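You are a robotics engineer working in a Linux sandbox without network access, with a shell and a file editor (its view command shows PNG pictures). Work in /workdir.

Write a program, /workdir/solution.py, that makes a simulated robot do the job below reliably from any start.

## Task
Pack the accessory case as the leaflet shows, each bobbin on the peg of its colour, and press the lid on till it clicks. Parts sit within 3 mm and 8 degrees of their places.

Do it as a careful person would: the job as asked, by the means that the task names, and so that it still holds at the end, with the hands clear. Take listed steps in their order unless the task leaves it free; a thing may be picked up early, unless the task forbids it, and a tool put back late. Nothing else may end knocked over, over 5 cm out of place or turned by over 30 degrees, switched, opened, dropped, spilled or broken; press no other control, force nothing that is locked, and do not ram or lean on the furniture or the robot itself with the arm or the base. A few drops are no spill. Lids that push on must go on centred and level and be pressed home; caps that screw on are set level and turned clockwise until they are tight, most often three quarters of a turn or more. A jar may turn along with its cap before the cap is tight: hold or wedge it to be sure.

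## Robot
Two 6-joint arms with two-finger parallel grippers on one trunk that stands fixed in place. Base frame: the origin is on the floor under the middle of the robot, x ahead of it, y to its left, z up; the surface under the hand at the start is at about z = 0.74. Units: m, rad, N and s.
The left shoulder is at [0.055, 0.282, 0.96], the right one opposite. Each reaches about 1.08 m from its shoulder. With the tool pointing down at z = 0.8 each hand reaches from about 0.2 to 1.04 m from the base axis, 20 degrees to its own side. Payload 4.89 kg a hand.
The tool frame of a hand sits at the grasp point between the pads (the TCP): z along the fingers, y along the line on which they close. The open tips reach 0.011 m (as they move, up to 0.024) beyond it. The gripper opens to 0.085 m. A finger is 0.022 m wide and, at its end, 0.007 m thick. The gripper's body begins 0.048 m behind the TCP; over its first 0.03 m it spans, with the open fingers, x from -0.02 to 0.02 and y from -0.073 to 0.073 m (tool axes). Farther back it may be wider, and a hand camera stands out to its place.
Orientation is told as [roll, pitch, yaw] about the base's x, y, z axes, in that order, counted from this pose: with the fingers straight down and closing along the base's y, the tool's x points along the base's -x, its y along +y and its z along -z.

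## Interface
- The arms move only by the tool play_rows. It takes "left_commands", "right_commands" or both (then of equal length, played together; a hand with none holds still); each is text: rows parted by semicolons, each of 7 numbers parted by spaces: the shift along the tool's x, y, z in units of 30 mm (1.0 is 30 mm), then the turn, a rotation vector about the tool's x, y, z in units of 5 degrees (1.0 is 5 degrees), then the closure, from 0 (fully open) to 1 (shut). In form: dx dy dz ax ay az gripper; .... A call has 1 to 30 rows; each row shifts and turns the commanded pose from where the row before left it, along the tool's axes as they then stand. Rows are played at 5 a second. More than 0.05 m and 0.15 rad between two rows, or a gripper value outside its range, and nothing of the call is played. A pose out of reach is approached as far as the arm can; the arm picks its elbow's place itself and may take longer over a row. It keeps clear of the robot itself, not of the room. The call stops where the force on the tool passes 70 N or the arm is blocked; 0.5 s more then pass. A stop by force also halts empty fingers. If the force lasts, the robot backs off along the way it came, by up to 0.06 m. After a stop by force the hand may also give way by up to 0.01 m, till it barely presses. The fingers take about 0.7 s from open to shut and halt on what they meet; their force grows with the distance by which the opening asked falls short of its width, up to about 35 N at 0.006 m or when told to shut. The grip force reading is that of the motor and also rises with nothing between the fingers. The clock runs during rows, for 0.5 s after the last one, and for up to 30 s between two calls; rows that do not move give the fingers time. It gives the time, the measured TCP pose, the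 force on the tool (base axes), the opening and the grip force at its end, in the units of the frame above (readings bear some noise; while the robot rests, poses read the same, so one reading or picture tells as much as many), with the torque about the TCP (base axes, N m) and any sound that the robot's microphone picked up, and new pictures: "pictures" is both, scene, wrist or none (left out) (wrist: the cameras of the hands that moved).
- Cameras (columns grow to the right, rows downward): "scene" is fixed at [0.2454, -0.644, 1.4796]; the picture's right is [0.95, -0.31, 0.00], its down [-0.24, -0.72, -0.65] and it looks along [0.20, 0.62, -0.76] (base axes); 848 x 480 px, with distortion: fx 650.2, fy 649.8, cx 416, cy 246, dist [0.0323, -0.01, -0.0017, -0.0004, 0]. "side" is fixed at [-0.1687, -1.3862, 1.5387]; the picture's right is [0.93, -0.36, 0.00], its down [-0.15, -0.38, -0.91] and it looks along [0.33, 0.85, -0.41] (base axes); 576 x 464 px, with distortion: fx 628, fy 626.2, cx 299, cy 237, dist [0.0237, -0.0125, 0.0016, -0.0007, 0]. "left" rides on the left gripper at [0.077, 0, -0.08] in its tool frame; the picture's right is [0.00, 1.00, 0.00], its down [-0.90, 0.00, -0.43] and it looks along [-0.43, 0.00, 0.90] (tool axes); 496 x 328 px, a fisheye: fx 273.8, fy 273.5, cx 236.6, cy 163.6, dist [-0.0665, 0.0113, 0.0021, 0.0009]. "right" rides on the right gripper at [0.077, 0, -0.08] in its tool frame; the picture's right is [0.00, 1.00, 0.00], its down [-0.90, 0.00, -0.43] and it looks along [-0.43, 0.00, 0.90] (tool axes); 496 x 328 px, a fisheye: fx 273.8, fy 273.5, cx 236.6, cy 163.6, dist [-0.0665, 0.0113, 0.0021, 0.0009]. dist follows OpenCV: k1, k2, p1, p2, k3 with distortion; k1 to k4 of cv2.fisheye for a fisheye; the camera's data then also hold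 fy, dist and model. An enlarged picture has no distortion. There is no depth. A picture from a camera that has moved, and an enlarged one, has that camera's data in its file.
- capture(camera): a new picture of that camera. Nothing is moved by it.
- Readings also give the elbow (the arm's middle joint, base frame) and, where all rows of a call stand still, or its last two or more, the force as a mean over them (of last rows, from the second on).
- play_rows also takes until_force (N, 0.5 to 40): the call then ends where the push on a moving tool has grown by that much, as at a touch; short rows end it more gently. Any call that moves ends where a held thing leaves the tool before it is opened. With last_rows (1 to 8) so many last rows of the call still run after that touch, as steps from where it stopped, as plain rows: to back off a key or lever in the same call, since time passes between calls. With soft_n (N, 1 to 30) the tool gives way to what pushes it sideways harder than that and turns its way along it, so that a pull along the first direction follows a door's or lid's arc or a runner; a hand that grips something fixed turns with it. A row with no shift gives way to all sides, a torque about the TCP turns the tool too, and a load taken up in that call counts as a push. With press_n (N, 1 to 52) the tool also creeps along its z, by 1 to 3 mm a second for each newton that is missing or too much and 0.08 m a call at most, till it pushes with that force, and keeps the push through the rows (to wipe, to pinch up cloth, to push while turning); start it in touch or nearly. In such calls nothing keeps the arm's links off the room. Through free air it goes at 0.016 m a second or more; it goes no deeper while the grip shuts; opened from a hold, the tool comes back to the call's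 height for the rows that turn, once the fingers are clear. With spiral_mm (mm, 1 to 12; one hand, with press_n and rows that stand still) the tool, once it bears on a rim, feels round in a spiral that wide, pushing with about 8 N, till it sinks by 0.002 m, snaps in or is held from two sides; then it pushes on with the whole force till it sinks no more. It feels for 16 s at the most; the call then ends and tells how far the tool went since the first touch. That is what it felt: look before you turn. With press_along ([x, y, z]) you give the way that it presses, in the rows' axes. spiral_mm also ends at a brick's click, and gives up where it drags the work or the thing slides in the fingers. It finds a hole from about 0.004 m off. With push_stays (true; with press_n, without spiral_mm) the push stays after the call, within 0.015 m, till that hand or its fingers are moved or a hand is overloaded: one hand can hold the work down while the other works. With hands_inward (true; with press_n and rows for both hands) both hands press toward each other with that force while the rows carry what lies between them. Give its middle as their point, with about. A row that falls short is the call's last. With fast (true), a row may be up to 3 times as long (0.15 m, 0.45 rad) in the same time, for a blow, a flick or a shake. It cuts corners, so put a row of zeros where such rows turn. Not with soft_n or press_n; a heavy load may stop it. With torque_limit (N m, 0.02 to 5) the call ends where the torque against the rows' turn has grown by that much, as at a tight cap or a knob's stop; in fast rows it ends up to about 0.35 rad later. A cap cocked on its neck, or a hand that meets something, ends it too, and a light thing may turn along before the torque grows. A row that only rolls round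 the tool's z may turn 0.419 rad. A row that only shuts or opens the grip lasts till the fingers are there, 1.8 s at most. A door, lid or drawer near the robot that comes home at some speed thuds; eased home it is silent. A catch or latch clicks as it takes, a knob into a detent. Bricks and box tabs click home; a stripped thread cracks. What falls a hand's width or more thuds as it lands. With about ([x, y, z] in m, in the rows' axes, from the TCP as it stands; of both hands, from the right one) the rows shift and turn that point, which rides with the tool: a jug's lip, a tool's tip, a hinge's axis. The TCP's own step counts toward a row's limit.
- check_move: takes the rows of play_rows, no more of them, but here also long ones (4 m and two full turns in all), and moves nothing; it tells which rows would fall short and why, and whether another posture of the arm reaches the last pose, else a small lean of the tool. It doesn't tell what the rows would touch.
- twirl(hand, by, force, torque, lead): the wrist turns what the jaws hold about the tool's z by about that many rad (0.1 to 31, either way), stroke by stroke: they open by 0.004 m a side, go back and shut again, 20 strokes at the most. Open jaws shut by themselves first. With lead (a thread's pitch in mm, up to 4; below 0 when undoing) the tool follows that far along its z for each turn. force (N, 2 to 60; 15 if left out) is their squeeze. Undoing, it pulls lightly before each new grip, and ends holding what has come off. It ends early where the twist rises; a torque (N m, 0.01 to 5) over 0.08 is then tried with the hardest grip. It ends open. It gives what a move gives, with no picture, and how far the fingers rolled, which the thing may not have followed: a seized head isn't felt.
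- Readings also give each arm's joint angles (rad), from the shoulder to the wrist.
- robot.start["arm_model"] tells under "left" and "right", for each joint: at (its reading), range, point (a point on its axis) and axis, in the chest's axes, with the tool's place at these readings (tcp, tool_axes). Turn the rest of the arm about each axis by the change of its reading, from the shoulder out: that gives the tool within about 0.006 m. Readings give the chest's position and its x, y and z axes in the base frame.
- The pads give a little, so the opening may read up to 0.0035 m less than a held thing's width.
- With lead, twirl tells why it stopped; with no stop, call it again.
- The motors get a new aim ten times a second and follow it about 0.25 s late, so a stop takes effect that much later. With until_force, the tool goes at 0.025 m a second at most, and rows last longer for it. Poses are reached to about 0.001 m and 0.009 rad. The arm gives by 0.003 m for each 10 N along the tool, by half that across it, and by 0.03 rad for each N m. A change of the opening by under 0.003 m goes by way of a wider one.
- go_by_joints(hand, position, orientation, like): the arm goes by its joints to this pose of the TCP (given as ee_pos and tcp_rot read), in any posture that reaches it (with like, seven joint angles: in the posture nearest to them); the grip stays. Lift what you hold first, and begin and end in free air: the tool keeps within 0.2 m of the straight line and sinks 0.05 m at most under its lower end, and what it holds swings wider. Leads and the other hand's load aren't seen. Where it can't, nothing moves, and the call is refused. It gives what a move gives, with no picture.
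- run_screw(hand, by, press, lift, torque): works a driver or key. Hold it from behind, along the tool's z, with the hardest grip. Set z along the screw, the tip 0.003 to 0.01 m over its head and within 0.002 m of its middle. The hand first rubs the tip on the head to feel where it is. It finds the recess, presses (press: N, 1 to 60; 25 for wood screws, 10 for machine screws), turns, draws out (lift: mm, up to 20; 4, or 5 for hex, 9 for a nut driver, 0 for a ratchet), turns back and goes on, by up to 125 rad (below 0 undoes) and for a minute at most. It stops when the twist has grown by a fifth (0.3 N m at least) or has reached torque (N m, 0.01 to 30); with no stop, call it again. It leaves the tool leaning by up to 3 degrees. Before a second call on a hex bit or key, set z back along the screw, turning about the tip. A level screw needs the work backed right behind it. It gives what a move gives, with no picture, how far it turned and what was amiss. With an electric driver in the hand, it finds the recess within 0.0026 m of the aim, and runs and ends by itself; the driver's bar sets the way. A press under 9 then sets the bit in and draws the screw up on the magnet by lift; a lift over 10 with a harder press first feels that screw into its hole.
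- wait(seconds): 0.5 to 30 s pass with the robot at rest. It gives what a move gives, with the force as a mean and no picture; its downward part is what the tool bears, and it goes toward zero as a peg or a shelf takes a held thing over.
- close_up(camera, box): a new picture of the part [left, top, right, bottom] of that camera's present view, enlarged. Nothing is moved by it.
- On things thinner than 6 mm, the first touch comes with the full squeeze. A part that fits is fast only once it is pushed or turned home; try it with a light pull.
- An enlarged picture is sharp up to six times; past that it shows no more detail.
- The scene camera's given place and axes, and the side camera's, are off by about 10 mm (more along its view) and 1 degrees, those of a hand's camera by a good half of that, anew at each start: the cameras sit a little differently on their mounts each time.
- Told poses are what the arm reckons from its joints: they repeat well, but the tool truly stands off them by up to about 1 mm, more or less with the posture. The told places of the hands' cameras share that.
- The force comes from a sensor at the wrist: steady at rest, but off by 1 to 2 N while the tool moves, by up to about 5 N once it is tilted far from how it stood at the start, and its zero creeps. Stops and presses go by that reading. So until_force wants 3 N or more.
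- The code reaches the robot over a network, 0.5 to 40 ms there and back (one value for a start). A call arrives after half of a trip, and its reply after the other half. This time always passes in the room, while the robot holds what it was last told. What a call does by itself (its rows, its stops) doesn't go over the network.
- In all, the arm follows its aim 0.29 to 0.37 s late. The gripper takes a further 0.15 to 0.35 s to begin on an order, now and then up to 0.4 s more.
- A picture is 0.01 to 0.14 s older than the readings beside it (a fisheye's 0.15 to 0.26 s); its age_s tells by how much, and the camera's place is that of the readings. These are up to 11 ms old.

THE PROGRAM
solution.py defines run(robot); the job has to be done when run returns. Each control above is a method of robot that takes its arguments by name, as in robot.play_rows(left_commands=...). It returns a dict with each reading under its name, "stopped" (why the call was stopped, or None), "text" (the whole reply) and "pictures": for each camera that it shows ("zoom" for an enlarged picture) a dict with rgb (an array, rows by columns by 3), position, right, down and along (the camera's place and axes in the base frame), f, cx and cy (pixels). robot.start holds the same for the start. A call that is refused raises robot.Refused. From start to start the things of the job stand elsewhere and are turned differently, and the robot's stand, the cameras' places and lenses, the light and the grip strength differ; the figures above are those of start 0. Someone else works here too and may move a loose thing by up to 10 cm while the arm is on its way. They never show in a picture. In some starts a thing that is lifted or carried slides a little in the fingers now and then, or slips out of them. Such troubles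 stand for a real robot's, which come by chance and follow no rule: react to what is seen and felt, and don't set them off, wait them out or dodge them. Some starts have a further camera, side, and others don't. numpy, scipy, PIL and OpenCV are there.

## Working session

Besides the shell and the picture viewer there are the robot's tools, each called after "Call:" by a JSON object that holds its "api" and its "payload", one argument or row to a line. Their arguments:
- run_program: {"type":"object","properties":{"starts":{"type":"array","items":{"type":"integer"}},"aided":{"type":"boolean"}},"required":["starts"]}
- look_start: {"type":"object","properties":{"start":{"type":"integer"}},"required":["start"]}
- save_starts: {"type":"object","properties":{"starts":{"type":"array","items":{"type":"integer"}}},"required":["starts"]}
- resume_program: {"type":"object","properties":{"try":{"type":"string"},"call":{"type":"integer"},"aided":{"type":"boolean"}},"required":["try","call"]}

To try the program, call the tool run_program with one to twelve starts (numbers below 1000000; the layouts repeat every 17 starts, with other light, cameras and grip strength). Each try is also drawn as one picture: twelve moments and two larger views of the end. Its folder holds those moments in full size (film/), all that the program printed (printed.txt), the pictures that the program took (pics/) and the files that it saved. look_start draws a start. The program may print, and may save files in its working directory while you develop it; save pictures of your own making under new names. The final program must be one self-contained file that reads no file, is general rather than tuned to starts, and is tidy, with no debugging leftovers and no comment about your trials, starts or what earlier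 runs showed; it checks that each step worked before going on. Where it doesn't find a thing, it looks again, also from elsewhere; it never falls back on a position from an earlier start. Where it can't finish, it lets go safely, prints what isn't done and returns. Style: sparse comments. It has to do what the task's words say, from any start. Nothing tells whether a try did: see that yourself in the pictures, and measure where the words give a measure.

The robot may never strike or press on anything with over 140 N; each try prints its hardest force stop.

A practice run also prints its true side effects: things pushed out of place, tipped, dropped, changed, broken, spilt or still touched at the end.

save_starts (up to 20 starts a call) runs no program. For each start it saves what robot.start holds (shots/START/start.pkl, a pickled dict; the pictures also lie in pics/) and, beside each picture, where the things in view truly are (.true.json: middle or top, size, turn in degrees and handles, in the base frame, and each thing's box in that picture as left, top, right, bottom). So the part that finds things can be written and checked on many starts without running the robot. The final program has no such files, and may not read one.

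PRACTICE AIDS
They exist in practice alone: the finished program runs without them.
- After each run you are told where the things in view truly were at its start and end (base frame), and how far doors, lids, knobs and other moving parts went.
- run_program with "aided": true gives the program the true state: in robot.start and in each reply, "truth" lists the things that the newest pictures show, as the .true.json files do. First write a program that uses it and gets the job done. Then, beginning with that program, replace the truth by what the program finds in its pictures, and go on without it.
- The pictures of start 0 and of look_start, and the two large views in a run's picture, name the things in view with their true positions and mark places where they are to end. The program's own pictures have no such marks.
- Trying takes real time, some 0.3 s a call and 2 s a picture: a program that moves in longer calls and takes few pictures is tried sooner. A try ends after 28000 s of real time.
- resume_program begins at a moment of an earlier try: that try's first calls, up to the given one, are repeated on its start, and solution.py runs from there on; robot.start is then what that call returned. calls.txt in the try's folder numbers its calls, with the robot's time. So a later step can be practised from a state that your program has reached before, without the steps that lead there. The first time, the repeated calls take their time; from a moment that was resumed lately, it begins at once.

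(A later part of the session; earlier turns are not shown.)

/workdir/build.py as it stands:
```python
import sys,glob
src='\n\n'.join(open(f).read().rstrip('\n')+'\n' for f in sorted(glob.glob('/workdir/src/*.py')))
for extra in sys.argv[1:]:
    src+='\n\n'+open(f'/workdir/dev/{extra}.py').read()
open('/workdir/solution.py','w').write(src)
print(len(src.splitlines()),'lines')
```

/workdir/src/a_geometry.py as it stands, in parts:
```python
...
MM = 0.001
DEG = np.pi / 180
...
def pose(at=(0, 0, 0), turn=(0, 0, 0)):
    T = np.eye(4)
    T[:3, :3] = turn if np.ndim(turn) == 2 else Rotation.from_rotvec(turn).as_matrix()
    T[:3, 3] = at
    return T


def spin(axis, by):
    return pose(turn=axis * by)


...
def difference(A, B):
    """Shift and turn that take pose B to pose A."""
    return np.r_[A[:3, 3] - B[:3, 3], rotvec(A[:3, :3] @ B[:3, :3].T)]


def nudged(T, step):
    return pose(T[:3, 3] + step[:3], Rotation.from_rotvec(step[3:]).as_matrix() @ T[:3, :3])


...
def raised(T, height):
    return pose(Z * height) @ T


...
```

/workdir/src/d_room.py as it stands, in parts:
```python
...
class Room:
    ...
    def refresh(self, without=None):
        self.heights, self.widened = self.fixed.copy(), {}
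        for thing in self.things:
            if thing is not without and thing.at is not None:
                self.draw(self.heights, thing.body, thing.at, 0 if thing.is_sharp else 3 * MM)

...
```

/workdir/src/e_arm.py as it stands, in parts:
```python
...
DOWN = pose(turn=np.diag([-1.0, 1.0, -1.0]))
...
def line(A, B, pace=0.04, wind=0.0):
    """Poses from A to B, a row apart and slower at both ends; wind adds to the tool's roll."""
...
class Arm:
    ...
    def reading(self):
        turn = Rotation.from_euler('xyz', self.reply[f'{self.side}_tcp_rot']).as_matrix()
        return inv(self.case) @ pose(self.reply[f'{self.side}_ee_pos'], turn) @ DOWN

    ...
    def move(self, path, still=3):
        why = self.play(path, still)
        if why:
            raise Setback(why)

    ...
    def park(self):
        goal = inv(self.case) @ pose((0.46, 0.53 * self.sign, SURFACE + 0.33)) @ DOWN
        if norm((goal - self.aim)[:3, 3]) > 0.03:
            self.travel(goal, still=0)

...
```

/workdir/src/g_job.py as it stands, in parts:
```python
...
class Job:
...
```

Call:
{"api": "run_program", "payload": {
  "starts": [24,18]
}}

```text
start 24: the program ran to its end; ended at 848 s after 486 calls; force stops 0; side effects: none; picture: runs/008_start24/film.png
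truly, at the start (base frame, m): plastic bobbin middle [0.39, -0.055, 0.767], turned -90.0 degrees; plastic bobbin middle [0.39, -0.115, 0.767], turned -90.0 degrees; plastic bobbin middle [0.39, 0.005, 0.767], turned -90.0 degrees; spool stopper middle [0.297, -0.123, 0.748], turned -120.0 degrees; copper thimble middle [0.404, 0.178, 0.763], turned -140.0 degrees; tape measure middle [0.316, 0.055, 0.758], turned 93.0 degrees; oil dropper middle [0.478, 0.17, 0.789], turned 76.0 degrees; needle tube middle [0.58, 0.155, 0.765], turned 155.0 degrees; buttonhole slide middle [0.503, 0.125, 0.761], turned -5.0 degrees; cleaning brush middle [0.361, 0.243, 0.747], turned 36.0 degrees; case lid middle [0.464, -0.366, 0.777], turned 82.0 degrees; accessory leaflet middle [0.796, -0.091, 0.873], turned -84.0 degrees; accessory case middle [0.52, -0.095, 0.767], turned -90.0 degrees; accessory board middle [0.475, -0.095, 0.753], turned -90.0 degrees
truly, at the end (base frame, m): plastic bobbin middle [0.527, -0.178, 0.774], turned -167.0 degrees; plastic bobbin middle [0.527, -0.142, 0.774], turned 135.0 degrees; plastic bobbin middle [0.527, -0.106, 0.774], turned 139.0 degrees; spool stopper middle [0.477, -0.11, 0.776], turned -78.0 degrees; copper thimble middle [0.569, -0.178, 0.778], turned 104.0 degrees; tape measure middle [0.477, -0.166, 0.77], turned 167.0 degrees; oil dropper middle [0.476, -0.036, 0.772], turned 0.0 degrees; needle tube middle [0.527, -0.037, 0.77], turned -180.0 degrees; buttonhole slide middle [0.568, -0.118, 0.77], turned -90.0 degrees; cleaning brush middle [0.569, -0.032, 0.769], turned 90.0 degrees; case lid middle [0.521, -0.094, 0.786], turned -90.0 degrees
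t 848 cpu 81 dle tube:the needle tube is out of reach; dle tube:the needle tube is out of reach; dle tube:the needle tube is out of reach; dle tube:the needle tube is out of reach; dle tube:the needle tube is out of reach; case lid:the arm fell short; case lid:the arm fell short

start 18: the program ran to its end; ended at 911 s after 538 calls; force stops 1, the hardest at 70 N; side effects: none; picture: runs/008_start18/film.png
truly, at the start (base frame, m): plastic bobbin middle [0.44, 0.095, 0.767], turned -90.0 degrees; plastic bobbin middle [0.44, 0.035, 0.767], turned -90.0 degrees; plastic bobbin middle [0.44, 0.155, 0.767], turned -90.0 degrees; spool stopper middle [0.61, 0.22, 0.761], turned -21.0 degrees; copper thimble middle [0.464, 0.407, 0.75], turned 136.0 degrees; tape measure middle [0.403, 0.399, 0.748], turned 4.0 degrees; oil dropper middle [0.461, 0.217, 0.789], turned -29.0 degrees; needle tube middle [0.63, 0.305, 0.765], turned 160.0 degrees; buttonhole slide middle [0.396, 0.257, 0.761], turned 28.0 degrees; cleaning brush middle [0.515, 0.346, 0.76], turned -90.0 degrees; case lid middle [0.546, -0.207, 0.777], turned -105.0 degrees; accessory case middle [0.57, 0.055, 0.767], turned -90.0 degrees; accessory board middle [0.525, 0.055, 0.753], turned -90.0 degrees; accessory leaflet middle [0.826, -0.026, 0.873], turned -94.0 degrees
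truly, at the end (base frame, m): plastic bobbin middle [0.577, -0.031, 0.774], turned -129.0 degrees; plastic bobbin middle [0.577, 0.005, 0.774], turned -166.0 degrees; plastic bobbin middle [0.577, 0.041, 0.774], turned 94.0 degrees; spool stopper middle [0.527, 0.037, 0.776], turned 176.0 degrees; copper thimble middle [0.619, -0.031, 0.778], turned -29.0 degrees; tape measure middle [0.527, -0.018, 0.77], turned 26.0 degrees; oil dropper middle [0.526, 0.113, 0.772], turned -180.0 degrees; needle tube middle [0.576, 0.111, 0.77], turned 0.0 degrees; buttonhole slide middle [0.619, 0.029, 0.77], turned 90.0 degrees; cleaning brush middle [0.619, 0.115, 0.769], turned 90.0 degrees; case lid middle [0.571, 0.053, 0.786], turned 90.0 degrees
t 911 cpu 81 case lid:the arm fell short
```

View /workdir/runs/008_start24/film.png

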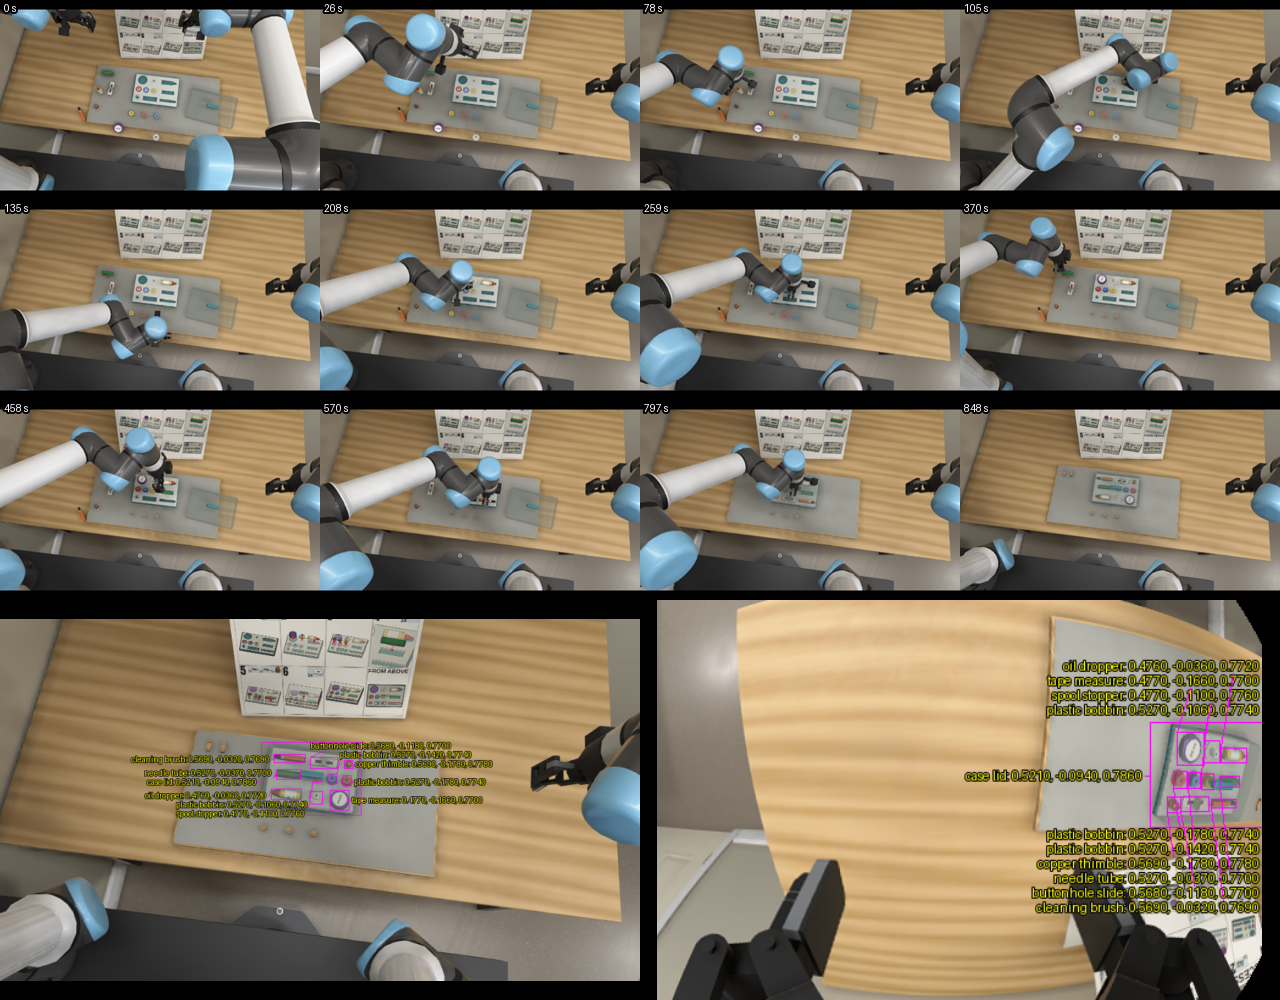

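```bash
cd /workdir; cut -c1-230 runs/008_start24/trace.txt | grep -v ' pic ' | head -90
```

```text
   7.9 calibrate left
  20.4 -> calibrate case [520.8 -93.9 768. ] z[  0   0 100] mount [ 0.2  3.4 -5. ]mm [0.4 0.1 0.1]deg
  52.1 -> sight case lid n7 merit 0.98 [ -56.  -271.1   26.5] z[  0  -1 100]
  52.1 -> sight cleaning brush n7 merit 0.90 [-158.8  337.6  -20.9] z[  0   1 100]
  52.1 -> sight oil dropper n7 merit 0.81 [-42.1 264.9  21.3] z[  0   0 100]
  52.1 -> sight needle tube n7 merit 0.67 [ 59.8 250.1  -3. ] z[   0 -100    0]
  52.1 -> sight tape measure n7 merit 0.84 [-204.1  150.2  -10.3] z[-50   0  87]
  52.1 -> sight copper thimble n7 merit 0.72 [-116.2  273.    -5.2] z[  0  -1 100]
  52.1 -> sight yellow bobbin n7 merit 0.79 [-129.5   99.6   -1.2] z[ -5   3 100]
  52.1 -> sight blue bobbin n7 merit 0.87 [-129.9  -20.2   -1.2] z[  0   0 100]
  52.1 -> sight red bobbin n7 merit 0.87 [-130.    39.8   -0.9] z[ -2   1 100]
  52.1 -> sight buttonhole slide n7 merit 0.70 [-17.2 220.   -6.6] z[  0  -1 100]
  52.1 -> sight spool stopper n7 merit 0.74 [-223.1  -28.5  -19.4] z[  1   0 100]
  52.1 pack oil dropper
  52.1   locate oil dropper
  71.0     -> sight oil dropper n1 merit 0.91 [-41.8 264.7  21.4] z[  0   0 100]
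  77.7     -> sight oil dropper n2 merit 0.91 [-42.  265.   21.7] z[  0   0 100]
  77.7   pick [-42.  265.   21.7] z[  0   0 100]
  84.6     -> approach left w20 seat tool [-38.9 286.   15.1] z[-13 -86 -50]
  84.6     pick fit score 0.81 [-0.1  0.2 -0.2]mm [-0.1 -0.1  0. ]deg 
  88.7     -> play {'until_force': 5} | None | at [-37.7 300.1  23.5] F[-1.3 -4.6  1.5] w34.0 | 
  91.1     -> play {'until_force': 5} | None | at [-39.  286.2  14.9] F[-1.8 -4.7  1.6] w34.0 | 
  93.0     -> grip asked 11.0 width 20.0 force 29.5
  93.0   place [ 44.  -57.8   4. ] z[   0 -100    0]
  98.7     -> sight_held score 0.83 [-0.  -0.1  0. ]mm [-0.3 -0.1  0.2]deg
  98.7     -> sight_case [0.2 0.7 0.1]mm [-0.  -0.  -0.1]deg
  98.7     -> align [0.1 0.6 0.1]mm [-0.1  0.  -0. ]deg goal [ 44.1 -50.6  25.4] z[  0  50 -87]
 101.6     -> sight_held score 0.83 [ 0.1  0.  -0.2]mm [ 0.1  0.  -0.2]deg
 101.6     -> sight_case [-0.1  1.  -0. ]mm [-0.  0. -0.]deg
 101.6     -> align [-0.2  0.5 -0.2]mm [ 0.  -0.  -0.1]deg goal [ 43.8 -50.   25.2] z[  0  50 -87]
 105.2     -> play {'until_force': 4} | None | at [ 43.8 -50.8  26.7] F[ 0.3 -1.6  1.7] w20.0 | 
 106.8     -> grip asked 27.0 width 27.6 force 0.1
 109.2   -> sight_case [0.1 0.6 0.2]mm [-0.1 -0.   0.1]deg
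 109.2   is_seated fit score 0.92 [-0.6 -1.1  0.5]mm [-0.2  0.5 -0.3]deg 
 109.2   -> is_seated True
 109.2 pack spool stopper
 109.2   locate spool stopper
 113.1     -> sight spool stopper n1 merit 0.72 [-222.9  -27.8  -19.3] z[  0  -1 100]
 119.3     -> sight spool stopper n2 merit 0.77 [-222.9  -28.   -19.1] z[  0   0 100]
 119.3   pick [-222.9  -28.   -19.1] z[  0   0 100]
 128.6     -> approach left w14 seat tool [-222.9  -28.1    2.2] z[   0    0 -100]
 128.6     pick fit score 0.75 [-0.2 -0.1 -0. ]mm [-0.1  0.2  0.3]deg 
 132.8     -> play {'until_force': 5} | None | at [-222.9  -28.6   17.9] F[ 0.2 -0.3  0.4] w27.6 | 
 135.2     -> play {'until_force': 5} | None | at [-223.   -28.5    1.7] F[0.4 0.2 0.4] w27.6 | 
 137.0     -> grip asked 5.0 width 14.0 force 29.9
 137.0   place [44.  16.   8.5] z[  0   0 100]
 145.8     -> sight_held score 0.77 [-0.6 -0.   0.3]mm [-0.1  0.4  0. ]deg
 145.8     -> sight_case [0.2 0.4 0. ]mm [0.1 0.  0. ]deg
 145.8     -> align [-0.3 -0.1  0.3]mm [ 0.3 -0.3 -0. ]deg goal [43.7 15.9 30.1] z[   1    0 -100]
 148.6     -> sight_held score 0.78 [-0.1  0.   0.2]mm [-0.3  0.4 -0. ]deg
 148.6     -> sight_case [ 0.2  0.3 -0.1]mm [0.1 0.  0.1]deg
 148.6     -> align [-0.3 -0.2  0. ]mm [ 0.  -0.5 -0. ]deg goal [43.4 15.7 30.1] z[   1    1 -100]
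 152.0     -> play {'until_force': 4} | stopped in row 7 (left hand): the force on the tool changed by as much as was asked; the commanded pose now lies on the row's line, as far along as the tool got | at [43.2 15.5 40.5] F[ 0.4 
 170.0     -> play {'press_n': 8, 'press_along': [0.010788174251311407, 0.001214829471088481, 0.9999325626261597], 'spiral_mm': 3} | None | at [42.3 17.2 28.4] F[-1.1  3.1  7.8] w14.0 | ["left joints allow a turn about the tool's 
 172.1     -> grip asked 21.0 width 20.9 force 0.0
 174.5   -> sight_case [-2.   1.2 -0.1]mm [ 0.1 -0.   0.1]deg
 174.5   is_seated fit score 0.72 [ 0.1  0.2 -0. ]mm [ 0.1 -0.4  0.5]deg 
 174.5   -> is_seated True
 174.5 pack tape measure
 174.5   locate tape measure
 178.3     -> sight tape measure n1 merit 0.85 [-204.1  150.3  -10. ] z[-50   0  87]
 184.6     -> sight tape measure n2 merit 0.90 [-204.1  150.1  -10.1] z[-50   0  87]
 184.6   pick [-204.1  150.1  -10.1] z[-50   0  87]
 192.2     -> approach left w44 seat tool [-210.4  150.1   10.8] z[ 26   0 -97]
 192.2     pick fit score 0.93 [-0.6  0.2  0.1]mm [-0.1 -0.2  0.3]deg 
 196.4     -> play {'until_force': 5} | None | at [-215.4  150.2   26.8] F[0.2 0.2 0.1] w58.0 | 
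 198.6     -> play {'until_force': 5} | None | at [-211.1  149.7   11.1] F[ 0.2 -0.2  0.2] w58.0 | 
 201.2     -> grip asked 35.0 width 43.5 force 31.2
 201.2   place [44.  72.   2.5] z[  0   0 100]
 211.9     -> sight_held score 0.88 [-0.4 -0.1  0.2]mm [ 0.1  0.1 -0.4]deg
 211.9     -> sight_case [-2.   1.5  0.2]mm [0.  0.  0.3]deg
 211.9     -> align [-2.4  1.2  0.3]mm [0.2 0.2 0. ]deg goal [40.3 68.4 24.1] z[  6  25 -97]
 214.7     -> sight_held score 0.94 [ 0.1  0.  -0. ]mm [-0.2  0.  -0.6]deg
 214.7     -> sight_case [-1.9  1.3  0.3]mm [0.  0.  0.2]deg
 214.7     -> align [ 0.  -0.2  0.1]mm [-0.  -0.1 -0. ]deg goal [40.3 68.3 24.2] z[  6  25 -97]
 218.5     -> play {'until_force': 4} | None | at [39.6 68.5 24.8] F[-0.1  0.4  1. ] w43.5 | 
 220.3     -> grip asked 51.0 width 51.2 force 0.0
 222.7   -> sight_case [-2.2  1.5  0.2]mm [0.  0.  0.2]deg
 222.7   is_seated fit score 0.89 [-0.7  0.3  0.3]mm [-0.2 -0.   0.3]deg 
 222.7   -> is_seated True
 222.7 pack yellow bobbin
 222.7   locate yellow bobbin
 226.2     -> sight yellow bobbin n1 merit 0.82 [-130.   100.1   -0.3] z[  0   0 100]
 232.3     -> sight yellow bobbin n2 merit 0.82 [-130.1  100.    -0.2] z[  0   0 100]
 232.3   pick [-130.1  100.    -0.2] z[  0   0 100]
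 238.6     -> approach left w20 seat tool [-130.1  100.    19.9] z[   0    0 -100]
 238.6     pick fit score 0.86 [ 0.1 -0.   0. ]mm [-0.  -0.1 -0. ]deg 
 242.8     -> play {'until_force': 5} | None | at [-129.3  100.1   35.6] F[0.  0.1 0.4] w34.4 | 
 245.0     -> play {'until_force': 5} | None | at [-130.1  100.    20.1] F[-0.3 -0.1  0.6] w34.4 | 
 246.6     -> grip asked 11.0 width 20.4 force 35.0
```

```bash
cd /workdir && cat > dev/tr.sh <<'E'
#!/bin/bash
# usage: tr.sh run from to
awk -v a=${2:-0} -v b=${3:-99999} '$1+0>=a && $1+0<=b' runs/$1/trace.txt | grep -v ' pic ' | sed -E "s/ +/ /g; s/\[ /[/g; s/ \]/]/g; s/stopped in row [0-9]+ \((left|right) hand\): //g; s/the force on the tool changed by as much as was asked; the commanded pose now lies on the row's line, as far along as the tool got/TOUCH/g; s/\| \[.*TOUCH.*//; s/'press_along': \[[^]]*\],? ?//; s/\"(left|right) joints allow[^\"]*\",? ?//g; s/-> //" | grep -v "play {'until_force': 5} | None" | cut -c1-${4:-200}
E
chmod +x dev/tr.sh; dev/tr.sh 008_start24 247 9999 330 | grep -v -E 'sight_held|sight_case|grip|locate|pick|place| align' | tail -n +8
```

```text
 294.3 play {'until_force': 4} | TOUCH | at [-7.6 49.2 34.8] F[-0.4 -0.4 0.7] w20.4 
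 312.3 play {'press_n': 8, 'spiral_mm': 3} | None | at [-5.8 50.5 25.3] F[-2.7 3.9 8.7] w20.4 | ['the left tool went since the first touch: [0.0023, 0.0014, -0.0013]']
 316.8 is_seated fit score 0.81 [0.2 -0.3 0.3]mm [0.3 0.3 0.]deg 
 316.8 is_seated True
 316.8 pack red bobbin
 320.0 sight red bobbin n1 merit 0.83 [-129.8 40. -0.6] z[0 0 100]
 326.1 sight red bobbin n2 merit 0.82 [-129.8 39.8 -0.7] z[0 0 100]
 330.7 approach left w20 seat tool [-129.8 39.8 19.5] z[0 0 -100]
 350.8 play {'until_force': 4} | None | at [-5.9 86.8 26.3] F[-0.7 0.6 3.1] w20.4 | 
 354.9 is_seated fit score 0.80 [0.2 -0.3 0.5]mm [0.3 0. 0.]deg 
 354.9 is_seated True
 354.9 pack needle tube
 358.3 sight needle tube n1 merit 0.82 [60.4 250.8 -3.6] z[0 -100 0]
 364.4 sight needle tube n2 merit 0.84 [60.4 250.2 -2.9] z[0 -100 0]
 370.0 approach left w16 seat tool [60.4 250.3 18.4] z[0 0 -100]
 388.9 play {'until_force': 4} | None | at [-5.2 -56.3 24.9] F[-0.2 0. 0.4] w15.5 | 
 392.9 is_seated fit score 0.85 [0.2 0.2 2.4]mm [0.5 0.1 -0.2]deg 
 392.9 is_seated False
 395.9 sight needle tube n1 merit 0.75 [-5.7 -55.7 2.5] z[0 100 1]
 402.1 sight needle tube n2 merit 0.70 [-5.5 -55.9 2.2] z[0 100 0]
 402.1 !! approach Setback('the needle tube is out of reach')
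 402.1 recover 
 412.1 sight needle tube n1 merit 0.77 [-6.8 -56.7 5.3] z[-1 -100 3]
 418.2 sight needle tube n2 merit 0.70 [-5.4 -55.9 2.3] z[0 -100 0]
 418.2 !! approach Setback('the needle tube is out of reach')
 418.2 recover 
 428.3 sight needle tube n1 merit 0.78 [-5.5 -55.5 2.9] z[0 -100 -1]
 434.5 sight needle tube n2 merit 0.69 [-5.4 -55.9 2.2] z[0 -100 0]
 434.5 !! approach Setback('the needle tube is out of reach')
 434.5 recover 
 444.5 sight needle tube n1 merit 0.66 [-5.8 -55.8 2.8] z[-1 -100 2]
 450.7 sight needle tube n2 merit 0.70 [-5.5 -55.8 2.3] z[0 -100 -1]
 450.7 !! approach Setback('the needle tube is out of reach')
 450.7 recover 
 460.8 sight needle tube n1 merit 0.79 [-5.5 -54.3 5.9] z[0 100 8]
 466.9 sight needle tube n2 merit 0.71 [-5.4 -55.8 2.2] z[0 100 0]
 466.9 !! approach Setback('the needle tube is out of reach')
 466.9 recover 
 476.9 sight needle tube n1 merit 0.64 [-5.3 -55.8 2.] z[0 100 0]
 483.2 sight needle tube n2 merit 0.70 [-5.5 -56. 2.1] z[0 100 0]
 483.2 pack cleaning brush
 488.7 sight cleaning brush n1 merit 0.78 [-159.9 337.3 -20.7] z[0 -1 100]
 499.6 sight cleaning brush n2 merit 0.80 [-159.6 337.9 -20.5] z[0 0 100]
 506.7 approach left w12 seat tool [-161.3 336.6 2.8] z[0 0 -100]
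 526.9 play {'until_force': 4} | None | at [-47.9 -58. 25.7] F[0.4 0.2 0.3] w12.0 | 
 531.3 is_seated fit score 0.87 [0.8 1.9 0.3]mm [0.7 0.3 -0.7]deg 
 531.3 is_seated False
 534.3 sight cleaning brush n1 merit 0.76 [-47.8 -57.7 4.3] z[3 -11 99]
 540.7 sight cleaning brush n2 merit 0.67 [-47.6 -59.5 1.8] z[1 1 100]
 548.8 approach left w12 seat tool [-47.4 -51.3 26.5] z[-1 -1 -100]
 566.4 play {'until_force': 4} | TOUCH | at [-47.9 -52.2 27.3] F[0.4 0. 1.6] w12.0 
 570.2 is_seated fit score 0.88 [0.5 1.9 0.5]mm [0.8 0.3 -0.4]deg 
 570.2 is_seated False
 573.2 sight cleaning brush n1 merit 0.72 [-47.9 -59. 3.4] z[0 -9 100]
 579.7 sight cleaning brush n2 merit 0.69 [-47.9 -59.6 2.1] z[2 1 100]
 587.1 approach left w12 seat tool [-47.5 -51.4 26.8] z[-2 -1 -100]
 607.0 play {'until_force': 4} | TOUCH | at [-47.6 -51.9 27.1] F[0.5 0. 1.2] w12.0 
 611.0 is_seated fit score 0.88 [0.4 -0.5 0.5]mm [-1.1 0.2 0.1]deg 
 611.0 is_seated True
 611.0 pack buttonhole slide
 614.9 sight buttonhole slide n1 merit 0.78 [-17. 221.1 -7.1] z[0 1 100]
 621.2 sight buttonhole slide n2 merit 0.77 [-16.8 220.3 -6.5] z[0 0 100]
 625.9 approach left w19 seat tool [-16.7 220.4 17.6] z[0 0 -100]
 646.9 play {'until_force': 4} | TOUCH | at [-48. 26.5 30.4] F[0.1 0.2 1.1] w20.0 
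 650.9 is_seated fit score 0.67 [0.9 1.1 -0.8]mm [-0.3 4.1 0.4]deg 
 650.9 is_seated True
 650.9 pack copper thimble
 654.7 sight copper thimble n1 merit 0.78 [-116.1 272.8 -3.9] z[0 0 100]
 665.0 sight copper thimble n2 merit 0.85 [-116.1 272.9 -4.2] z[0 0 100]
 674.4 approach left w17 seat tool [-116.2 273. 14.] z[0 0 -100]
 695.0 play {'until_force': 4} | TOUCH | at [-48.3 86.2 28.3] F[-0.1 0.2 1.4] w17.2 
 699.0 is_seated fit score 0.70 [-0. -0.4 0.3]mm [-1.6 -0.7 0.]deg 
 699.0 is_seated True
 699.0 pack case lid
 705.3 sight case lid n1 merit 0.99 [-55.4 -271.1 25.9] z[0 0 100]
 711.4 sight case lid n2 merit 0.94 [-55.7 -271.4 25.7] z[6 -1 100]
 720.6 approach left w14 seat tool [-53.9 -266.5 45.3] z[-9 -25 -96]
 739.0 play {'until_force': 4} | TOUCH | at [0.9 6.7 60.5] F[-0.1 -0.4 -1.] w14.0 
 756.4 play {'press_n': 8, 'spiral_mm': 3} | None | at [-1.8 8.7 56.1] F[5. 0.2 4.5] w14.4 | ['the left tool went since the first touch: [-0.0028, 0.0013, -0.0007]']
 759.1 play {'press_n': 20, } | None | at [-1.9 8.6 55.9] F[3. 2.7 18.2] w14.0 | []
 761.7 play {'press_n': 35, } | None | at [-1.7 9.1 54.8] F[-0.6 5.8 33.5] w14.0 | ['heard: snap']
 764.3 play {'press_n': 50, } | None | at [-1.7 9. 54.4] F[-4.1 8.1 49.1] w14.0 | []
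 769.2 play {} | the arm fell short | at [-2.3 26.7 98.7] F[-0.4 -0.7 -0.2] w20.9 | []
 769.2 recover 
 778.0 sight case lid n1 merit 0.85 [-1.7 4.9 33.7] z[-1 -2 100]
 784.4 sight case lid n2 merit 0.87 [-1.4 3.6 35.3] z[-1 0 100]
 791.1 approach left w14 seat tool [-1.7 3.7 54.1] z[1 0 -100]
 814.3 play {'until_force': 4} | TOUCH | at [0.1 0.4 54.2] F[-0.3 0.4 -6.1] w14.0 
 816.9 play {'press_n': 20, } | None | at [-0.2 0.2 53.7] F[-4.4 5.1 12.9] w14.0 | []
 819.5 play {'press_n': 35, } | None | at [-0.1 0.1 53.7] F[-8.3 8.4 29.2] w14.0 | []
 822.2 play {'press_n': 50, } | None | at [-0. -0.3 52.6] F[-10.8 7.8 43.3] w14.0 | []
 827.0 play {} | the arm fell short | at [0.7 0.1 99.7] F[-0.2 0.5 0.1] w20.9 | []
 827.0 recover 
 835.2 sight case lid n1 merit 0.85 [0.6 -0.3 33.5] z[-1 3 100]
 841.6 sight case lid n2 merit 0.86 [1. 0.7 35.] z[-4 0 100]
```

```bash
cd /workdir && dev/tr.sh 008_start18 60 9999 250 | grep -E 'pack|play|!!|is_seated fit|recover' ; dev/tr.sh 008_start24 621 651; dev/tr.sh 008_start24 270 317 | grep -v grip
```

```text
 116.4 play {'until_force': 4} | TOUCH | at [43.7 -50.6 29.8] F[-0.2 0.3 1.7] w19.6 
 134.0 play {'press_n': 8, 'spiral_mm': 3} | None | at [44.9 -51.1 26.2] F[2.8 -0.6 7.9] w19.6 | ['the left tool went since the first touch: [0.0012, -0.0005, 0.0]']
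 138.8 is_seated fit score 0.88 [0.8 -4. -0.3]mm [0.3 0.1 -0.4]deg 
 148.1 pack spool stopper
 187.4 play {'until_force': 4} | TOUCH | at [43.4 19.5 30.3] F[-0.5 0.2 -0.1] w14.0 
 191.4 is_seated fit score 0.65 [-0.1 -0.3 0.3]mm [0. -0.8 -0.8]deg 
 191.4 pack tape measure
 243.7 play {'until_force': 4} | TOUCH | at [42.3 70.3 24.7] F[0. 0.9 1.2] w43.5 
 247.7 is_seated fit score 0.86 [-0.2 -0.6 0.1]mm [-0.1 0.1 -0.3]deg 
 247.7 pack yellow bobbin
 283.1 play {'until_force': 4} | TOUCH | at [-6.6 15.9 26.3] F[-0.6 -0.3 0.3] w20.4 
 287.1 is_seated fit score 0.82 [-0.2 -0.2 0.5]mm [-0.5 0. -0.1]deg 
 287.1 pack blue bobbin
 328.5 play {'until_force': 4} | TOUCH | at [-6.4 51.9 27.1] F[-0.7 0.2 -0.5] w20.4 
 332.5 is_seated fit score 0.80 [-0.3 0.1 0.4]mm [0.1 0.2 -0.]deg 
 332.5 pack red bobbin
 368.2 play {'until_force': 4} | TOUCH | at [-6.3 87.5 26.1] F[-0.6 -0.4 0.1] w20.4 
 372.2 is_seated fit score 0.80 [-0.1 -0.5 0.1]mm [0.1 0.3 -0.]deg 
 372.2 pack needle tube
 405.6 play {'until_force': 4} | None | at [-6.4 -54.5 24.4] F[-1.1 -0.7 -0.7] w15.5 | 
 409.8 is_seated fit score 0.80 [0.2 0.5 -0.6]mm [0.6 -0.2 0.1]deg 
 409.8 pack cleaning brush
 449.4 play {'until_force': 4} | TOUCH | at [-48.5 -51.2 27.8] F[-1. -0.3 -0.5] w12.0 
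 453.4 is_seated fit score 0.84 [0.5 2.4 -1.5]mm [-0.2 -0.4 -0.3]deg 
 486.3 play {'until_force': 4} | None | at [-50.2 -51.3 26.9] F[1. 2.3 -0.2] w12.0 | 
 490.3 is_seated fit score 0.88 [-0.5 0.4 0.2]mm [-0.2 -0.4 0.]deg 
 490.3 pack buttonhole slide
 540.4 play {'until_force': 4} | TOUCH | at [-48.4 28.3 26.8] F[-1. -0.2 -0.9] w20.0 
 544.4 is_seated fit score 0.70 [-0.1 -0.3 -0.7]mm [-0.3 -0. 0.1]deg 
 544.4 pack copper thimble
 586.1 play {'until_force': 4} | None | at [-48.1 87.9 30.7] F[-0.1 -0.7 -0.5] w17.2 | 
 590.1 is_seated fit score 0.83 [-0.1 3.7 0.7]mm [0.1 0.1 0.2]deg 
 634.4 play {'until_force': 4} | None | at [-48.3 87.1 32.8] F[-1.5 0.1 -0.5] w16.8 | 
 638.4 is_seated fit score 0.79 [-0.2 3.8 0.5]mm [-0. 0.2 -0.3]deg 
 677.4 play {'until_force': 4} | None | at [-47.7 87.6 30.] F[-0.2 0. -1.] w17.2 | 
 681.4 is_seated fit score 0.81 [0. 3.9 0.5]mm [0.1 0.2 0.3]deg 
 723.8 play {'until_force': 4} | None | at [-44.2 83.7 30.3] F[-0.5 -0.5 -0.2] w17.6 | 
 727.8 is_seated fit score 0.76 [0.1 4. 0.5]mm [-0.2 0. -0.3]deg 
 759.6 play {'until_force': 4} | TOUCH | at [-50.4 89. 40.5] F[-0.2 -0.7 -1.7] w17.2 
 764.1 play {'press_n': 8, 'spiral_mm': 3} | it sank and bears again, or is held from two sides; the commanded pose is now the measured one | at [-50.1 92.4 27.5] F[-0.7 -0.4 -0.5] w17.2 | ['the left tool went since the first touch: [0.0002, 0.0035, 
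 768.1 is_seated fit score 0.82 [-0.1 -0. 0.3]mm [0.1 -0. -0.]deg 
 768.1 pack case lid
 810.5 play {'until_force': 4} | TOUCH | at [0.1 1.3 59.3] F[-0.2 -0.2 0.1] w14.0 
 821.6 play {'press_n': 8, 'spiral_mm': 3} | it sank and bears again, or is held from two sides; the commanded pose is now the measured one | at [-1.1 5.4 54.6] F[0.9 -1.6 -1.2] w14.0 | ['the left tool went since the first touch: [-0.0013, 0.0039, -0
 824.2 play {'press_n': 20, } | None | at [-0.6 5.3 54.3] F[-2. -0.3 16.8] w14.0 | []
 826.8 play {'press_n': 35, } | None | at [-0.8 5.3 53.4] F[-7. 2. 33.2] w14.0 | ['heard: snap']
 829.4 play {'press_n': 50, } | None | at [-0.7 5. 52.5] F[-9.7 3.6 49.5] w14.0 | []
 834.6 play {} | the arm fell short | at [-1.8 8.7 99.7] F[-0.8 -0.2 -1.8] w20.9 | []
 834.6 !! place Setback('the arm fell short')
 834.6 recover 
 878.3 play {'until_force': 4} | None | at [-0.2 -0.9 53.8] F[-0.8 -0.2 -7.4] w14.0 | 
 880.9 play {'press_n': 20, } | None | at [0. -0.9 53.5] F[-6.7 2.8 13.4] w14.0 | []
 883.5 play {'press_n': 35, } | None | at [0.1 -1. 53.5] F[-10.4 5.2 29.9] w14.0 | []
 884.5 play {'press_n': 50, } | the force on the tool passed its limit at 70 N (the readings are from after the stop); the commanded pose is now the measured one | at [1. -1.9 52.7] F[-2.4 -0.1 -2.7] w14.0 | ['stops so far: 1, the hardest at 70 N', '
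 888.9 is_seated fit score 1.00 [0.9 -1.1 -2.1]mm [0.5 -0.3 0.1]deg 
 621.2 sight buttonhole slide n2 merit 0.77 [-16.8 220.3 -6.5] z[0 0 100]
 621.2 pick [-16.8 220.3 -6.5] z[0 0 100]
 625.9 approach left w19 seat tool [-16.7 220.4 17.6] z[0 0 -100]
 625.9 pick fit score 0.71 [0.2 -0.3 -0.1]mm [-0. 0.3 -0.1]deg 
 634.1 grip asked 10.0 width 20.0 force 33.9
 634.1 place [-48. 24. 2.3] z[0 0 100]
 639.0 sight_held score 0.67 [-0.7 0.1 0.2]mm [-1.5 -1.5 -0.1]deg
 639.0 sight_case [-0.2 2.3 1.7]mm [-0. -0. 0.1]deg
 639.0 align [-0.7 2.1 1.9]mm [-1.5 -1.5 -0.1]deg goal [-48.7 26.1 28.4] z[3 -3 -100]
 642.6 sight_held score 0.65 [-0. -0.2 -0.2]mm [0.8 -0.7 -0.1]deg
 642.6 sight_case [-0.3 2.1 1.5]mm [-0. 0. 0.1]deg
 642.6 align [-0. 0. -0.3]mm [-0.7 0.8 -0.1]deg goal [-48.8 26.2 28.] z[1 -4 -100]
 646.9 play {'until_force': 4} | TOUCH | at [-48. 26.5 30.4] F[0.1 0.2 1.1] w20.0 
 648.5 grip asked 26.0 width 26.0 force 0.0
 650.9 sight_case [-0.6 1.9 1.7]mm [-0. 0. 0.1]deg
 650.9 is_seated fit score 0.67 [0.9 1.1 -0.8]mm [-0.3 4.1 0.4]deg 
 650.9 is_seated True
 650.9 pack copper thimble
 650.9 locate copper thimble
 271.4 sight blue bobbin n2 merit 0.81 [-129.9 -20.2 -0.5] z[0 0 100]
 271.4 pick [-129.9 -20.2 -0.5] z[0 0 100]
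 276.9 approach left w20 seat tool [-129.9 -20.2 19.7] z[0 0 -100]
 276.9 pick fit score 0.85 [0.2 0.4 0.1]mm [-0. -0.1 -0.]deg 
 285.0 place [-6. 48. 5.9] z[0 0 100]
 288.6 sight_held score 0.87 [0.1 -0. 0.1]mm [-0.3 0.3 0.]deg
 288.6 sight_case [-1.9 1.3 -0.1]mm [0. -0. 0.2]deg
 288.6 align [-2.2 1.3 0.]mm [0.2 -0.4 -0.]deg goal [-8.2 49.3 26.] z[1 0 -100]
 291.4 sight_held score 0.86 [0. -0. -0.]mm [0.2 0. 0.]deg
 291.4 sight_case [-1.9 1.5 0.1]mm [0. -0. 0.3]deg
 291.4 align [0. 0.2 0.1]mm [0.1 0.2 0.]deg goal [-8.2 49.5 26.1] z[0 0 -100]
 294.3 play {'until_force': 4} | TOUCH | at [-7.6 49.2 34.8] F[-0.4 -0.4 0.7] w20.4 
 312.3 play {'press_n': 8, 'spiral_mm': 3} | None | at [-5.8 50.5 25.3] F[-2.7 3.9 8.7] w20.4 | ['the left tool went since the first touch: [0.0023, 0.0014, -0.0013]']
 316.8 sight_case [0.3 3. 0.3]mm [0. -0.1 0.3]deg
 316.8 is_seated fit score 0.81 [0.2 -0.3 0.3]mm [0.3 0.3 0.]deg 
 316.8 is_seated True
 316.8 pack red bobbin
 316.8 locate red bobbin
```

```bash
cd /workdir && cat > dev/x_band.py <<'E'
np.set_printoptions(suppress=True, precision=2, linewidth=200)
def run(robot):
    job = Job(robot); arm = job.arm; job.room.refresh(); out = []
    job.arms[1].park()
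    rng = np.random.default_rng(1)
    def note(tag):
        d = difference(arm.reading(), arm.aim); out.append('%-8s %s %s' % (tag, d[:3] * 1e3, d[3:] * 1e3))
    note('start')
    for tilt in (0, 30):
        base = pose((-0.05, 0.05, 0.12)) @ spin(Z, tilt * 3 * DEG) @ DOWN @ spin(Y, -tilt * DEG)
        arm.move(line(arm.aim, base)); note('base')
        arm.move([], 5); note('rest')
        for k in range(3):
            g = nudged(base, np.r_[rng.uniform(-1, 1, 2) * MM, -0.015, rng.uniform(-.005, .005, 3)])
            arm.move(line(arm.aim, g, 0.012)); note('line')
            g = nudged(g, np.r_[rng.uniform(-.6, .6, 2) * MM, -0.001, 0, 0, 0])
            arm.move([g], 0); note('small')
            for j in range(2):
                arm.move([raised(arm.aim, -1.2 * MM * (i + 1)) for i in range(3)], 0); note('creep')
            arm.move([raised(arm.aim, -3 * MM)], 0); note('step3')
            arm.move([], 3); note('rest')
            arm.move([raised(arm.aim, 6 * MM)], 0); note('up6')
            arm.move(line(arm.aim, base), 0); note('base')
    open('band.txt', 'w').write('\n'.join(out))
E
python build.py x_band
```

```text
1557 lines
```

Call:
{"api": "run_program", "payload": {
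  "starts": [18]
}}

```text
start 18: the program ran to its end; ended at 70 s after 54 calls; force stops 0; side effects: none; picture: runs/009_start18/film.png
truly, at the start (base frame, m): plastic bobbin middle [0.44, 0.095, 0.767], turned -90.0 degrees; plastic bobbin middle [0.44, 0.035, 0.767], turned -90.0 degrees; plastic bobbin middle [0.44, 0.155, 0.767], turned -90.0 degrees; spool stopper middle [0.61, 0.22, 0.761], turned -21.0 degrees; copper thimble middle [0.464, 0.407, 0.75], turned 136.0 degrees; tape measure middle [0.403, 0.399, 0.748], turned 4.0 degrees; oil dropper middle [0.461, 0.217, 0.789], turned -29.0 degrees; needle tube middle [0.63, 0.305, 0.765], turned 160.0 degrees; buttonhole slide middle [0.396, 0.257, 0.761], turned 28.0 degrees; cleaning brush middle [0.515, 0.346, 0.76], turned -90.0 degrees; case lid middle [0.546, -0.207, 0.777], turned -105.0 degrees; accessory case middle [0.57, 0.055, 0.767], turned -90.0 degrees; accessory board middle [0.525, 0.055, 0.753], turned -90.0 degrees; accessory leaflet middle [0.826, -0.026, 0.873], turned -94.0 degrees
truly, at the end (base frame, m): plastic bobbin middle [0.44, 0.095, 0.767], turned -90.0 degrees; plastic bobbin middle [0.44, 0.035, 0.767], turned -90.0 degrees; plastic bobbin middle [0.44, 0.155, 0.767], turned -90.0 degrees; spool stopper middle [0.61, 0.22, 0.761], turned -21.0 degrees; copper thimble middle [0.464, 0.407, 0.75], turned 136.0 degrees; tape measure middle [0.403, 0.399, 0.748], turned 4.0 degrees; oil dropper middle [0.461, 0.217, 0.789], turned -29.0 degrees; needle tube middle [0.63, 0.305, 0.765], turned 160.0 degrees; buttonhole slide middle [0.396, 0.257, 0.761], turned 28.0 degrees; cleaning brush middle [0.515, 0.346, 0.76], turned -90.0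 degrees; case lid middle [0.546, -0.207, 0.777], turned -105.0 degrees; accessory board middle [0.525, 0.055, 0.753], turned -90.0 degrees; accessory case middle [0.57, 0.055, 0.767], turned -90.0 degrees; accessory leaflet middle [0.826, -0.026, 0.873], turned -94.0 degrees
```

```bash
cd /workdir && cat runs/009_start18/band.txt | sed -E 's/ +/ /g'
```

```text
start [0. 0. 0.] [0. 0. 0.]
base [-0. -0.6 0.5] [0. 0. 0.]
rest [-0. -0.6 0.5] [0. 0. 0.]
line [-0.22 0.1 0.2 ] [-3.43 2.52 1.91]
small [-0.23 -0.09 -0. ] [-3.44 0.52 1.91]
creep [ 0.07 -0.39 0.2 ] [-3.44 0.52 1.91]
creep [-0.23 -0.19 -0.3 ] [-3.43 2.52 1.91]
step3 [-0.23 -0.29 0.3 ] [-3.43 2.52 1.91]
rest [-0.13 -0.29 0.4 ] [-3.43 2.52 1.91]
up6 [-0.13 -0.19 -0.1 ] [-3.44 0.52 1.91]
base [-0.2 -0.5 0.2] [ 0. -0. 0.]
line [-0.02 -0.4 -0. ] [ 4.72 -2.54 -0.38]
small [-0.01 -0.55 -0. ] [ 4.72 -2.54 -0.38]
creep [ 0.19 -0.85 0.3 ] [ 4.72 -2.54 -0.38]
creep [-0.31 -0.55 0.3 ] [ 4.72 -2.54 -0.38]
step3 [-0.21 -0.45 0.2 ] [ 4.72 -2.54 -0.38]
rest [-0.21 -0.45 0.3 ] [ 4.72 -2.54 -0.38]
up6 [-0.11 -0.45 -0.1 ] [-0.28 1.46 -0.37]
base [ 0.4 -0.4 -0.3] [-0. -2. 0.]
line [-0.21 0.39 0.6 ] [ 3.66 -1.03 2.97]
small [ 0.08 -0.11 -0.2 ] [ 3.66 -1.03 2.97]
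creep [ 0.18 -0.21 -0.1 ] [ 3.66 -1.03 2.97]
creep [ 0.28 -0.21 0.1 ] [ 3.66 -1.03 2.97]
step3 [ 0.18 -0.11 0.2 ] [ 3.66 -1.03 2.97]
rest [ 0.18 -0.11 0.4 ] [ 3.66 -1.03 2.97]
up6 [ 0.08 -0.01 0.3 ] [ 1.66 -1.03 2.97]
base [-0. -0.4 -0.1] [-0. -2. -0.]
base [ 0.1 -0.6 -0.1] [ 1.4 1.73 -1.8 ]
rest [ 0.1 -0.6 0. ] [ 1.4 1.73 -1.8 ]
line [-0.26 0.03 0.2 ] [-3.41 -2.88 -4.04]
small [-0.01 0.3 0.1 ] [2.6 3.16 2.49]
creep [-0.11 0.1 0.3 ] [2.6 3.16 2.49]
creep [-0.11 -0. -0.3 ] [2.6 3.16 2.49]
step3 [-0.11 0.1 -0.3 ] [2.6 3.16 2.49]
rest [-0.11 -0. -0.1 ] [2.59 3.16 4.49]
up6 [-0.11 -0. 0. ] [2.6 3.16 2.49]
base [-0. -0.6 -0.1] [-0.6 1.73 -2.8 ]
line [ 0.18 -0.24 0.3 ] [ 1.25 5.57 -4.03]
small [-0.15 -0.38 0.2 ] [ 1.25 5.57 -4.03]
creep [-0.15 -0.18 0.5 ] [ 1.25 5.57 -4.03]
creep [-0.15 -0.28 0.6 ] [ 1.25 5.57 -4.03]
step3 [-0.05 -0.48 0.6 ] [ 1.25 5.57 -4.03]
rest [-0.05 -0.48 0.7 ] [ 1.25 5.57 -4.03]
up6 [-0.15 -0.28 0.4 ] [-0.75 3.84 -5.03]
base [ 0.3 -0.3 0.3] [-0.6 0. -3.8]
line [0.27 0.02 0.3 ] [1.12 2.13 1.58]
small [-0. -0.7 0.2] [1.12 2.13 1.58]
creep [ 0.1 -0.4 0.5] [1.12 2.13 1.58]
creep [ 0.2 -0.6 0.9] [1.12 2.13 1.58]
step3 [-0.1 -0.6 0.4] [1.12 2.13 1.58]
rest [-0.1 -0.6 0.5] [1.12 2.13 1.58]
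up6 [ 0.2 -0.6 0.5] [0.12 0.41 0.58]
base [ 0.2 -0.6 0.9] [ 0.4 1.73 -2.8 ]
```

```bash
cd /workdir && ls runs | tail -5 && wc -l src/*.py && grep -n 'INSERT\|BENCH\|PEGS\|POCKETS\|HERE' src/c_things.py src/d_room.py src/f_plan.py src/g_job.py | cut -c1-170; dev/tr.sh 008_start18 768 835 260 | grep -v grip
```

```text
007_start32
007_start33
008_start18
008_start24
009_start18
  160 src/a_geometry.py
  229 src/b_vision.py
  234 src/c_things.py
  277 src/d_room.py
  262 src/e_arm.py
   97 src/f_plan.py
  266 src/g_job.py
 1525 total
src/c_things.py:6:POCKETS = [ring(22.7, -1.2, 44, 72, n=24),
src/c_things.py:11:CASE = Shape(marks=[*((outline, True) for outline in POCKETS),
src/c_things.py:14:INSERT = Shape((block((-71.8, 71.8), (-106.8, 106.8), (-6, 0)), None), step=20)
src/c_things.py:15:PEGS = Shape(*((lathe((2.75, 0), (2.75, 9), x=RING_X, y=y, n=8), None) for y in RING_YS),
src/c_things.py:18:BENCH = Shape((block((-195, 105), (-310, 310), (TABLE, BOARD)), None),
src/c_things.py:29:HERE = np.eye(4)
src/c_things.py:89:        self.flips = [HERE] if flip is None else [HERE, spin(flip, np.pi)]
src/c_things.py:144:        blank = View(dict(rgb=np.zeros((201, 201, 3)), f=300, cx=100, cy=100), HERE, 1)
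src/d_room.py:10:        self.draw(self.ground, BENCH, HERE)
src/d_room.py:11:        self.draw(self.ground, INSERT, HERE)
src/d_room.py:12:        for outline in POCKETS:
src/d_room.py:17:        for shape in (INSERT, PEGS, FITTINGS):
src/d_room.py:18:            self.draw(self.fixed, shape, HERE)
src/d_room.py:103:        for outline, shade in [(BENCH.solids[1][0], 0.2), (INSERT.solids[0][0], 1),
src/d_room.py:104:                               *((outline, 0.2) for outline in POCKETS)]:
src/d_room.py:172:    for shape, place in [(INSERT, HERE), *bodies]:
src/d_room.py:227:    others, eye = room.blockers(part) + [(INSERT, HERE), (FITTINGS, HERE)], views[0].eye
src/d_room.py:276:    fit = Fit([view], CASE, HERE, (2.5, 2, 1, 1, 0.5, 0.5), others, belief(HERE, 1.5 * MM, 0.003), 900)
src/d_room.py:277:    return fit.T if fit.score > 0.35 else HERE
src/g_job.py:126:        arm, others = move.arm, self.room.blockers(part) + [(INSERT, HERE), (FITTINGS, HERE)]
src/g_job.py:151:        hand = [(shape, HERE) for shape, _ in view.blockers]
src/g_job.py:207:        others = self.room.blockers(part) + [(INSERT, HERE)]
 768.1 sight_case [0. 4.1 0.]mm [0. -0. 0.]deg
 768.1 is_seated fit score 0.82 [-0.1 -0. 0.3]mm [0.1 -0. -0.]deg 
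 768.1 is_seated True
 768.1 pack case lid
 768.1 locate case lid
 773.3 sight case lid n1 merit 1.00 [-23.8 -261.7 26.2] z[0 1 100]
 779.6 sight case lid n2 merit 1.00 [-23.7 -261.8 26.] z[0 0 100]
 779.6 pick [-23.7 -261.8 26.] z[0 0 100]
 787.0 approach left w14 seat tool [-23.8 -261.7 44.8] z[0 0 -100]
 787.0 pick fit score 1.00 [-0.2 0.4 -0.3]mm [-0.1 0. 0.]deg 
 795.1 place [0. 0. 36.] z[0 0 100]
 799.6 sight_held score 0.90 [-0.4 -0.1 0.2]mm [-0.2 0.2 0.1]deg
 799.6 sight_case [0.5 2.2 -2.2]mm [-0. 0. -0.1]deg
 799.6 align [0.3 1.8 -2.1]mm [0.1 -0.2 -0.]deg goal [0.3 1.8 52.7] z[0 0 -100]
 802.5 sight_held score 0.91 [-0.1 -0. 0.2]mm [0.1 -0.2 0.]deg
 802.5 sight_case [0.8 0.2 -0.2]mm [-0. 0. -0.1]deg
 802.5 align [0.3 -2. 2.3]mm [-0.2 0.1 0.]deg goal [0.6 -0.3 55.] z[0 0 -100]
 805.0 sight_held score 0.93 [-0.1 0. 0.1]mm [-0. -0.2 -0.]deg
 805.0 sight_case [0.3 2. -1.7]mm [-0. 0. -0.1]deg
 805.0 align [-0.6 1.8 -1.4]mm [-0.2 -0. -0.]deg goal [0.1 1.5 53.6] z[0 0 -100]
 807.5 sight_held score 0.93 [-0. -0. 0.1]mm [0. -0.1 -0.]deg
 807.5 sight_case [0.4 2. -1.8]mm [-0. 0. -0.1]deg
 807.5 align [0.1 0. 0.]mm [-0.1 0. -0.]deg goal [0.2 1.5 53.6] z[0 -1 -100]
 810.5 play {'until_force': 4} | TOUCH | at [0.1 1.3 59.3] F[-0.2 -0.2 0.1] w14.0 
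 821.6 play {'press_n': 8, 'spiral_mm': 3} | it sank and bears again, or is held from two sides; the commanded pose is now the measured one | at [-1.1 5.4 54.6] F[0.9 -1.6 -1.2] w14.0 | ['the left tool went since the first touch: [-0.0013, 0.0039, -0.0044]', '
 824.2 play {'press_n': 20, } | None | at [-0.6 5.3 54.3] F[-2. -0.3 16.8] w14.0 | []
 826.8 play {'press_n': 35, } | None | at [-0.8 5.3 53.4] F[-7. 2. 33.2] w14.0 | ['heard: snap']
 829.4 play {'press_n': 50, } | None | at [-0.7 5. 52.5] F[-9.7 3.6 49.5] w14.0 | []
 834.6 play {} | the arm fell short | at [-1.8 8.7 99.7] F[-0.8 -0.2 -1.8] w20.9 | []
 834.6 !! place Setback('the arm fell short')
 834.6 recover 
```

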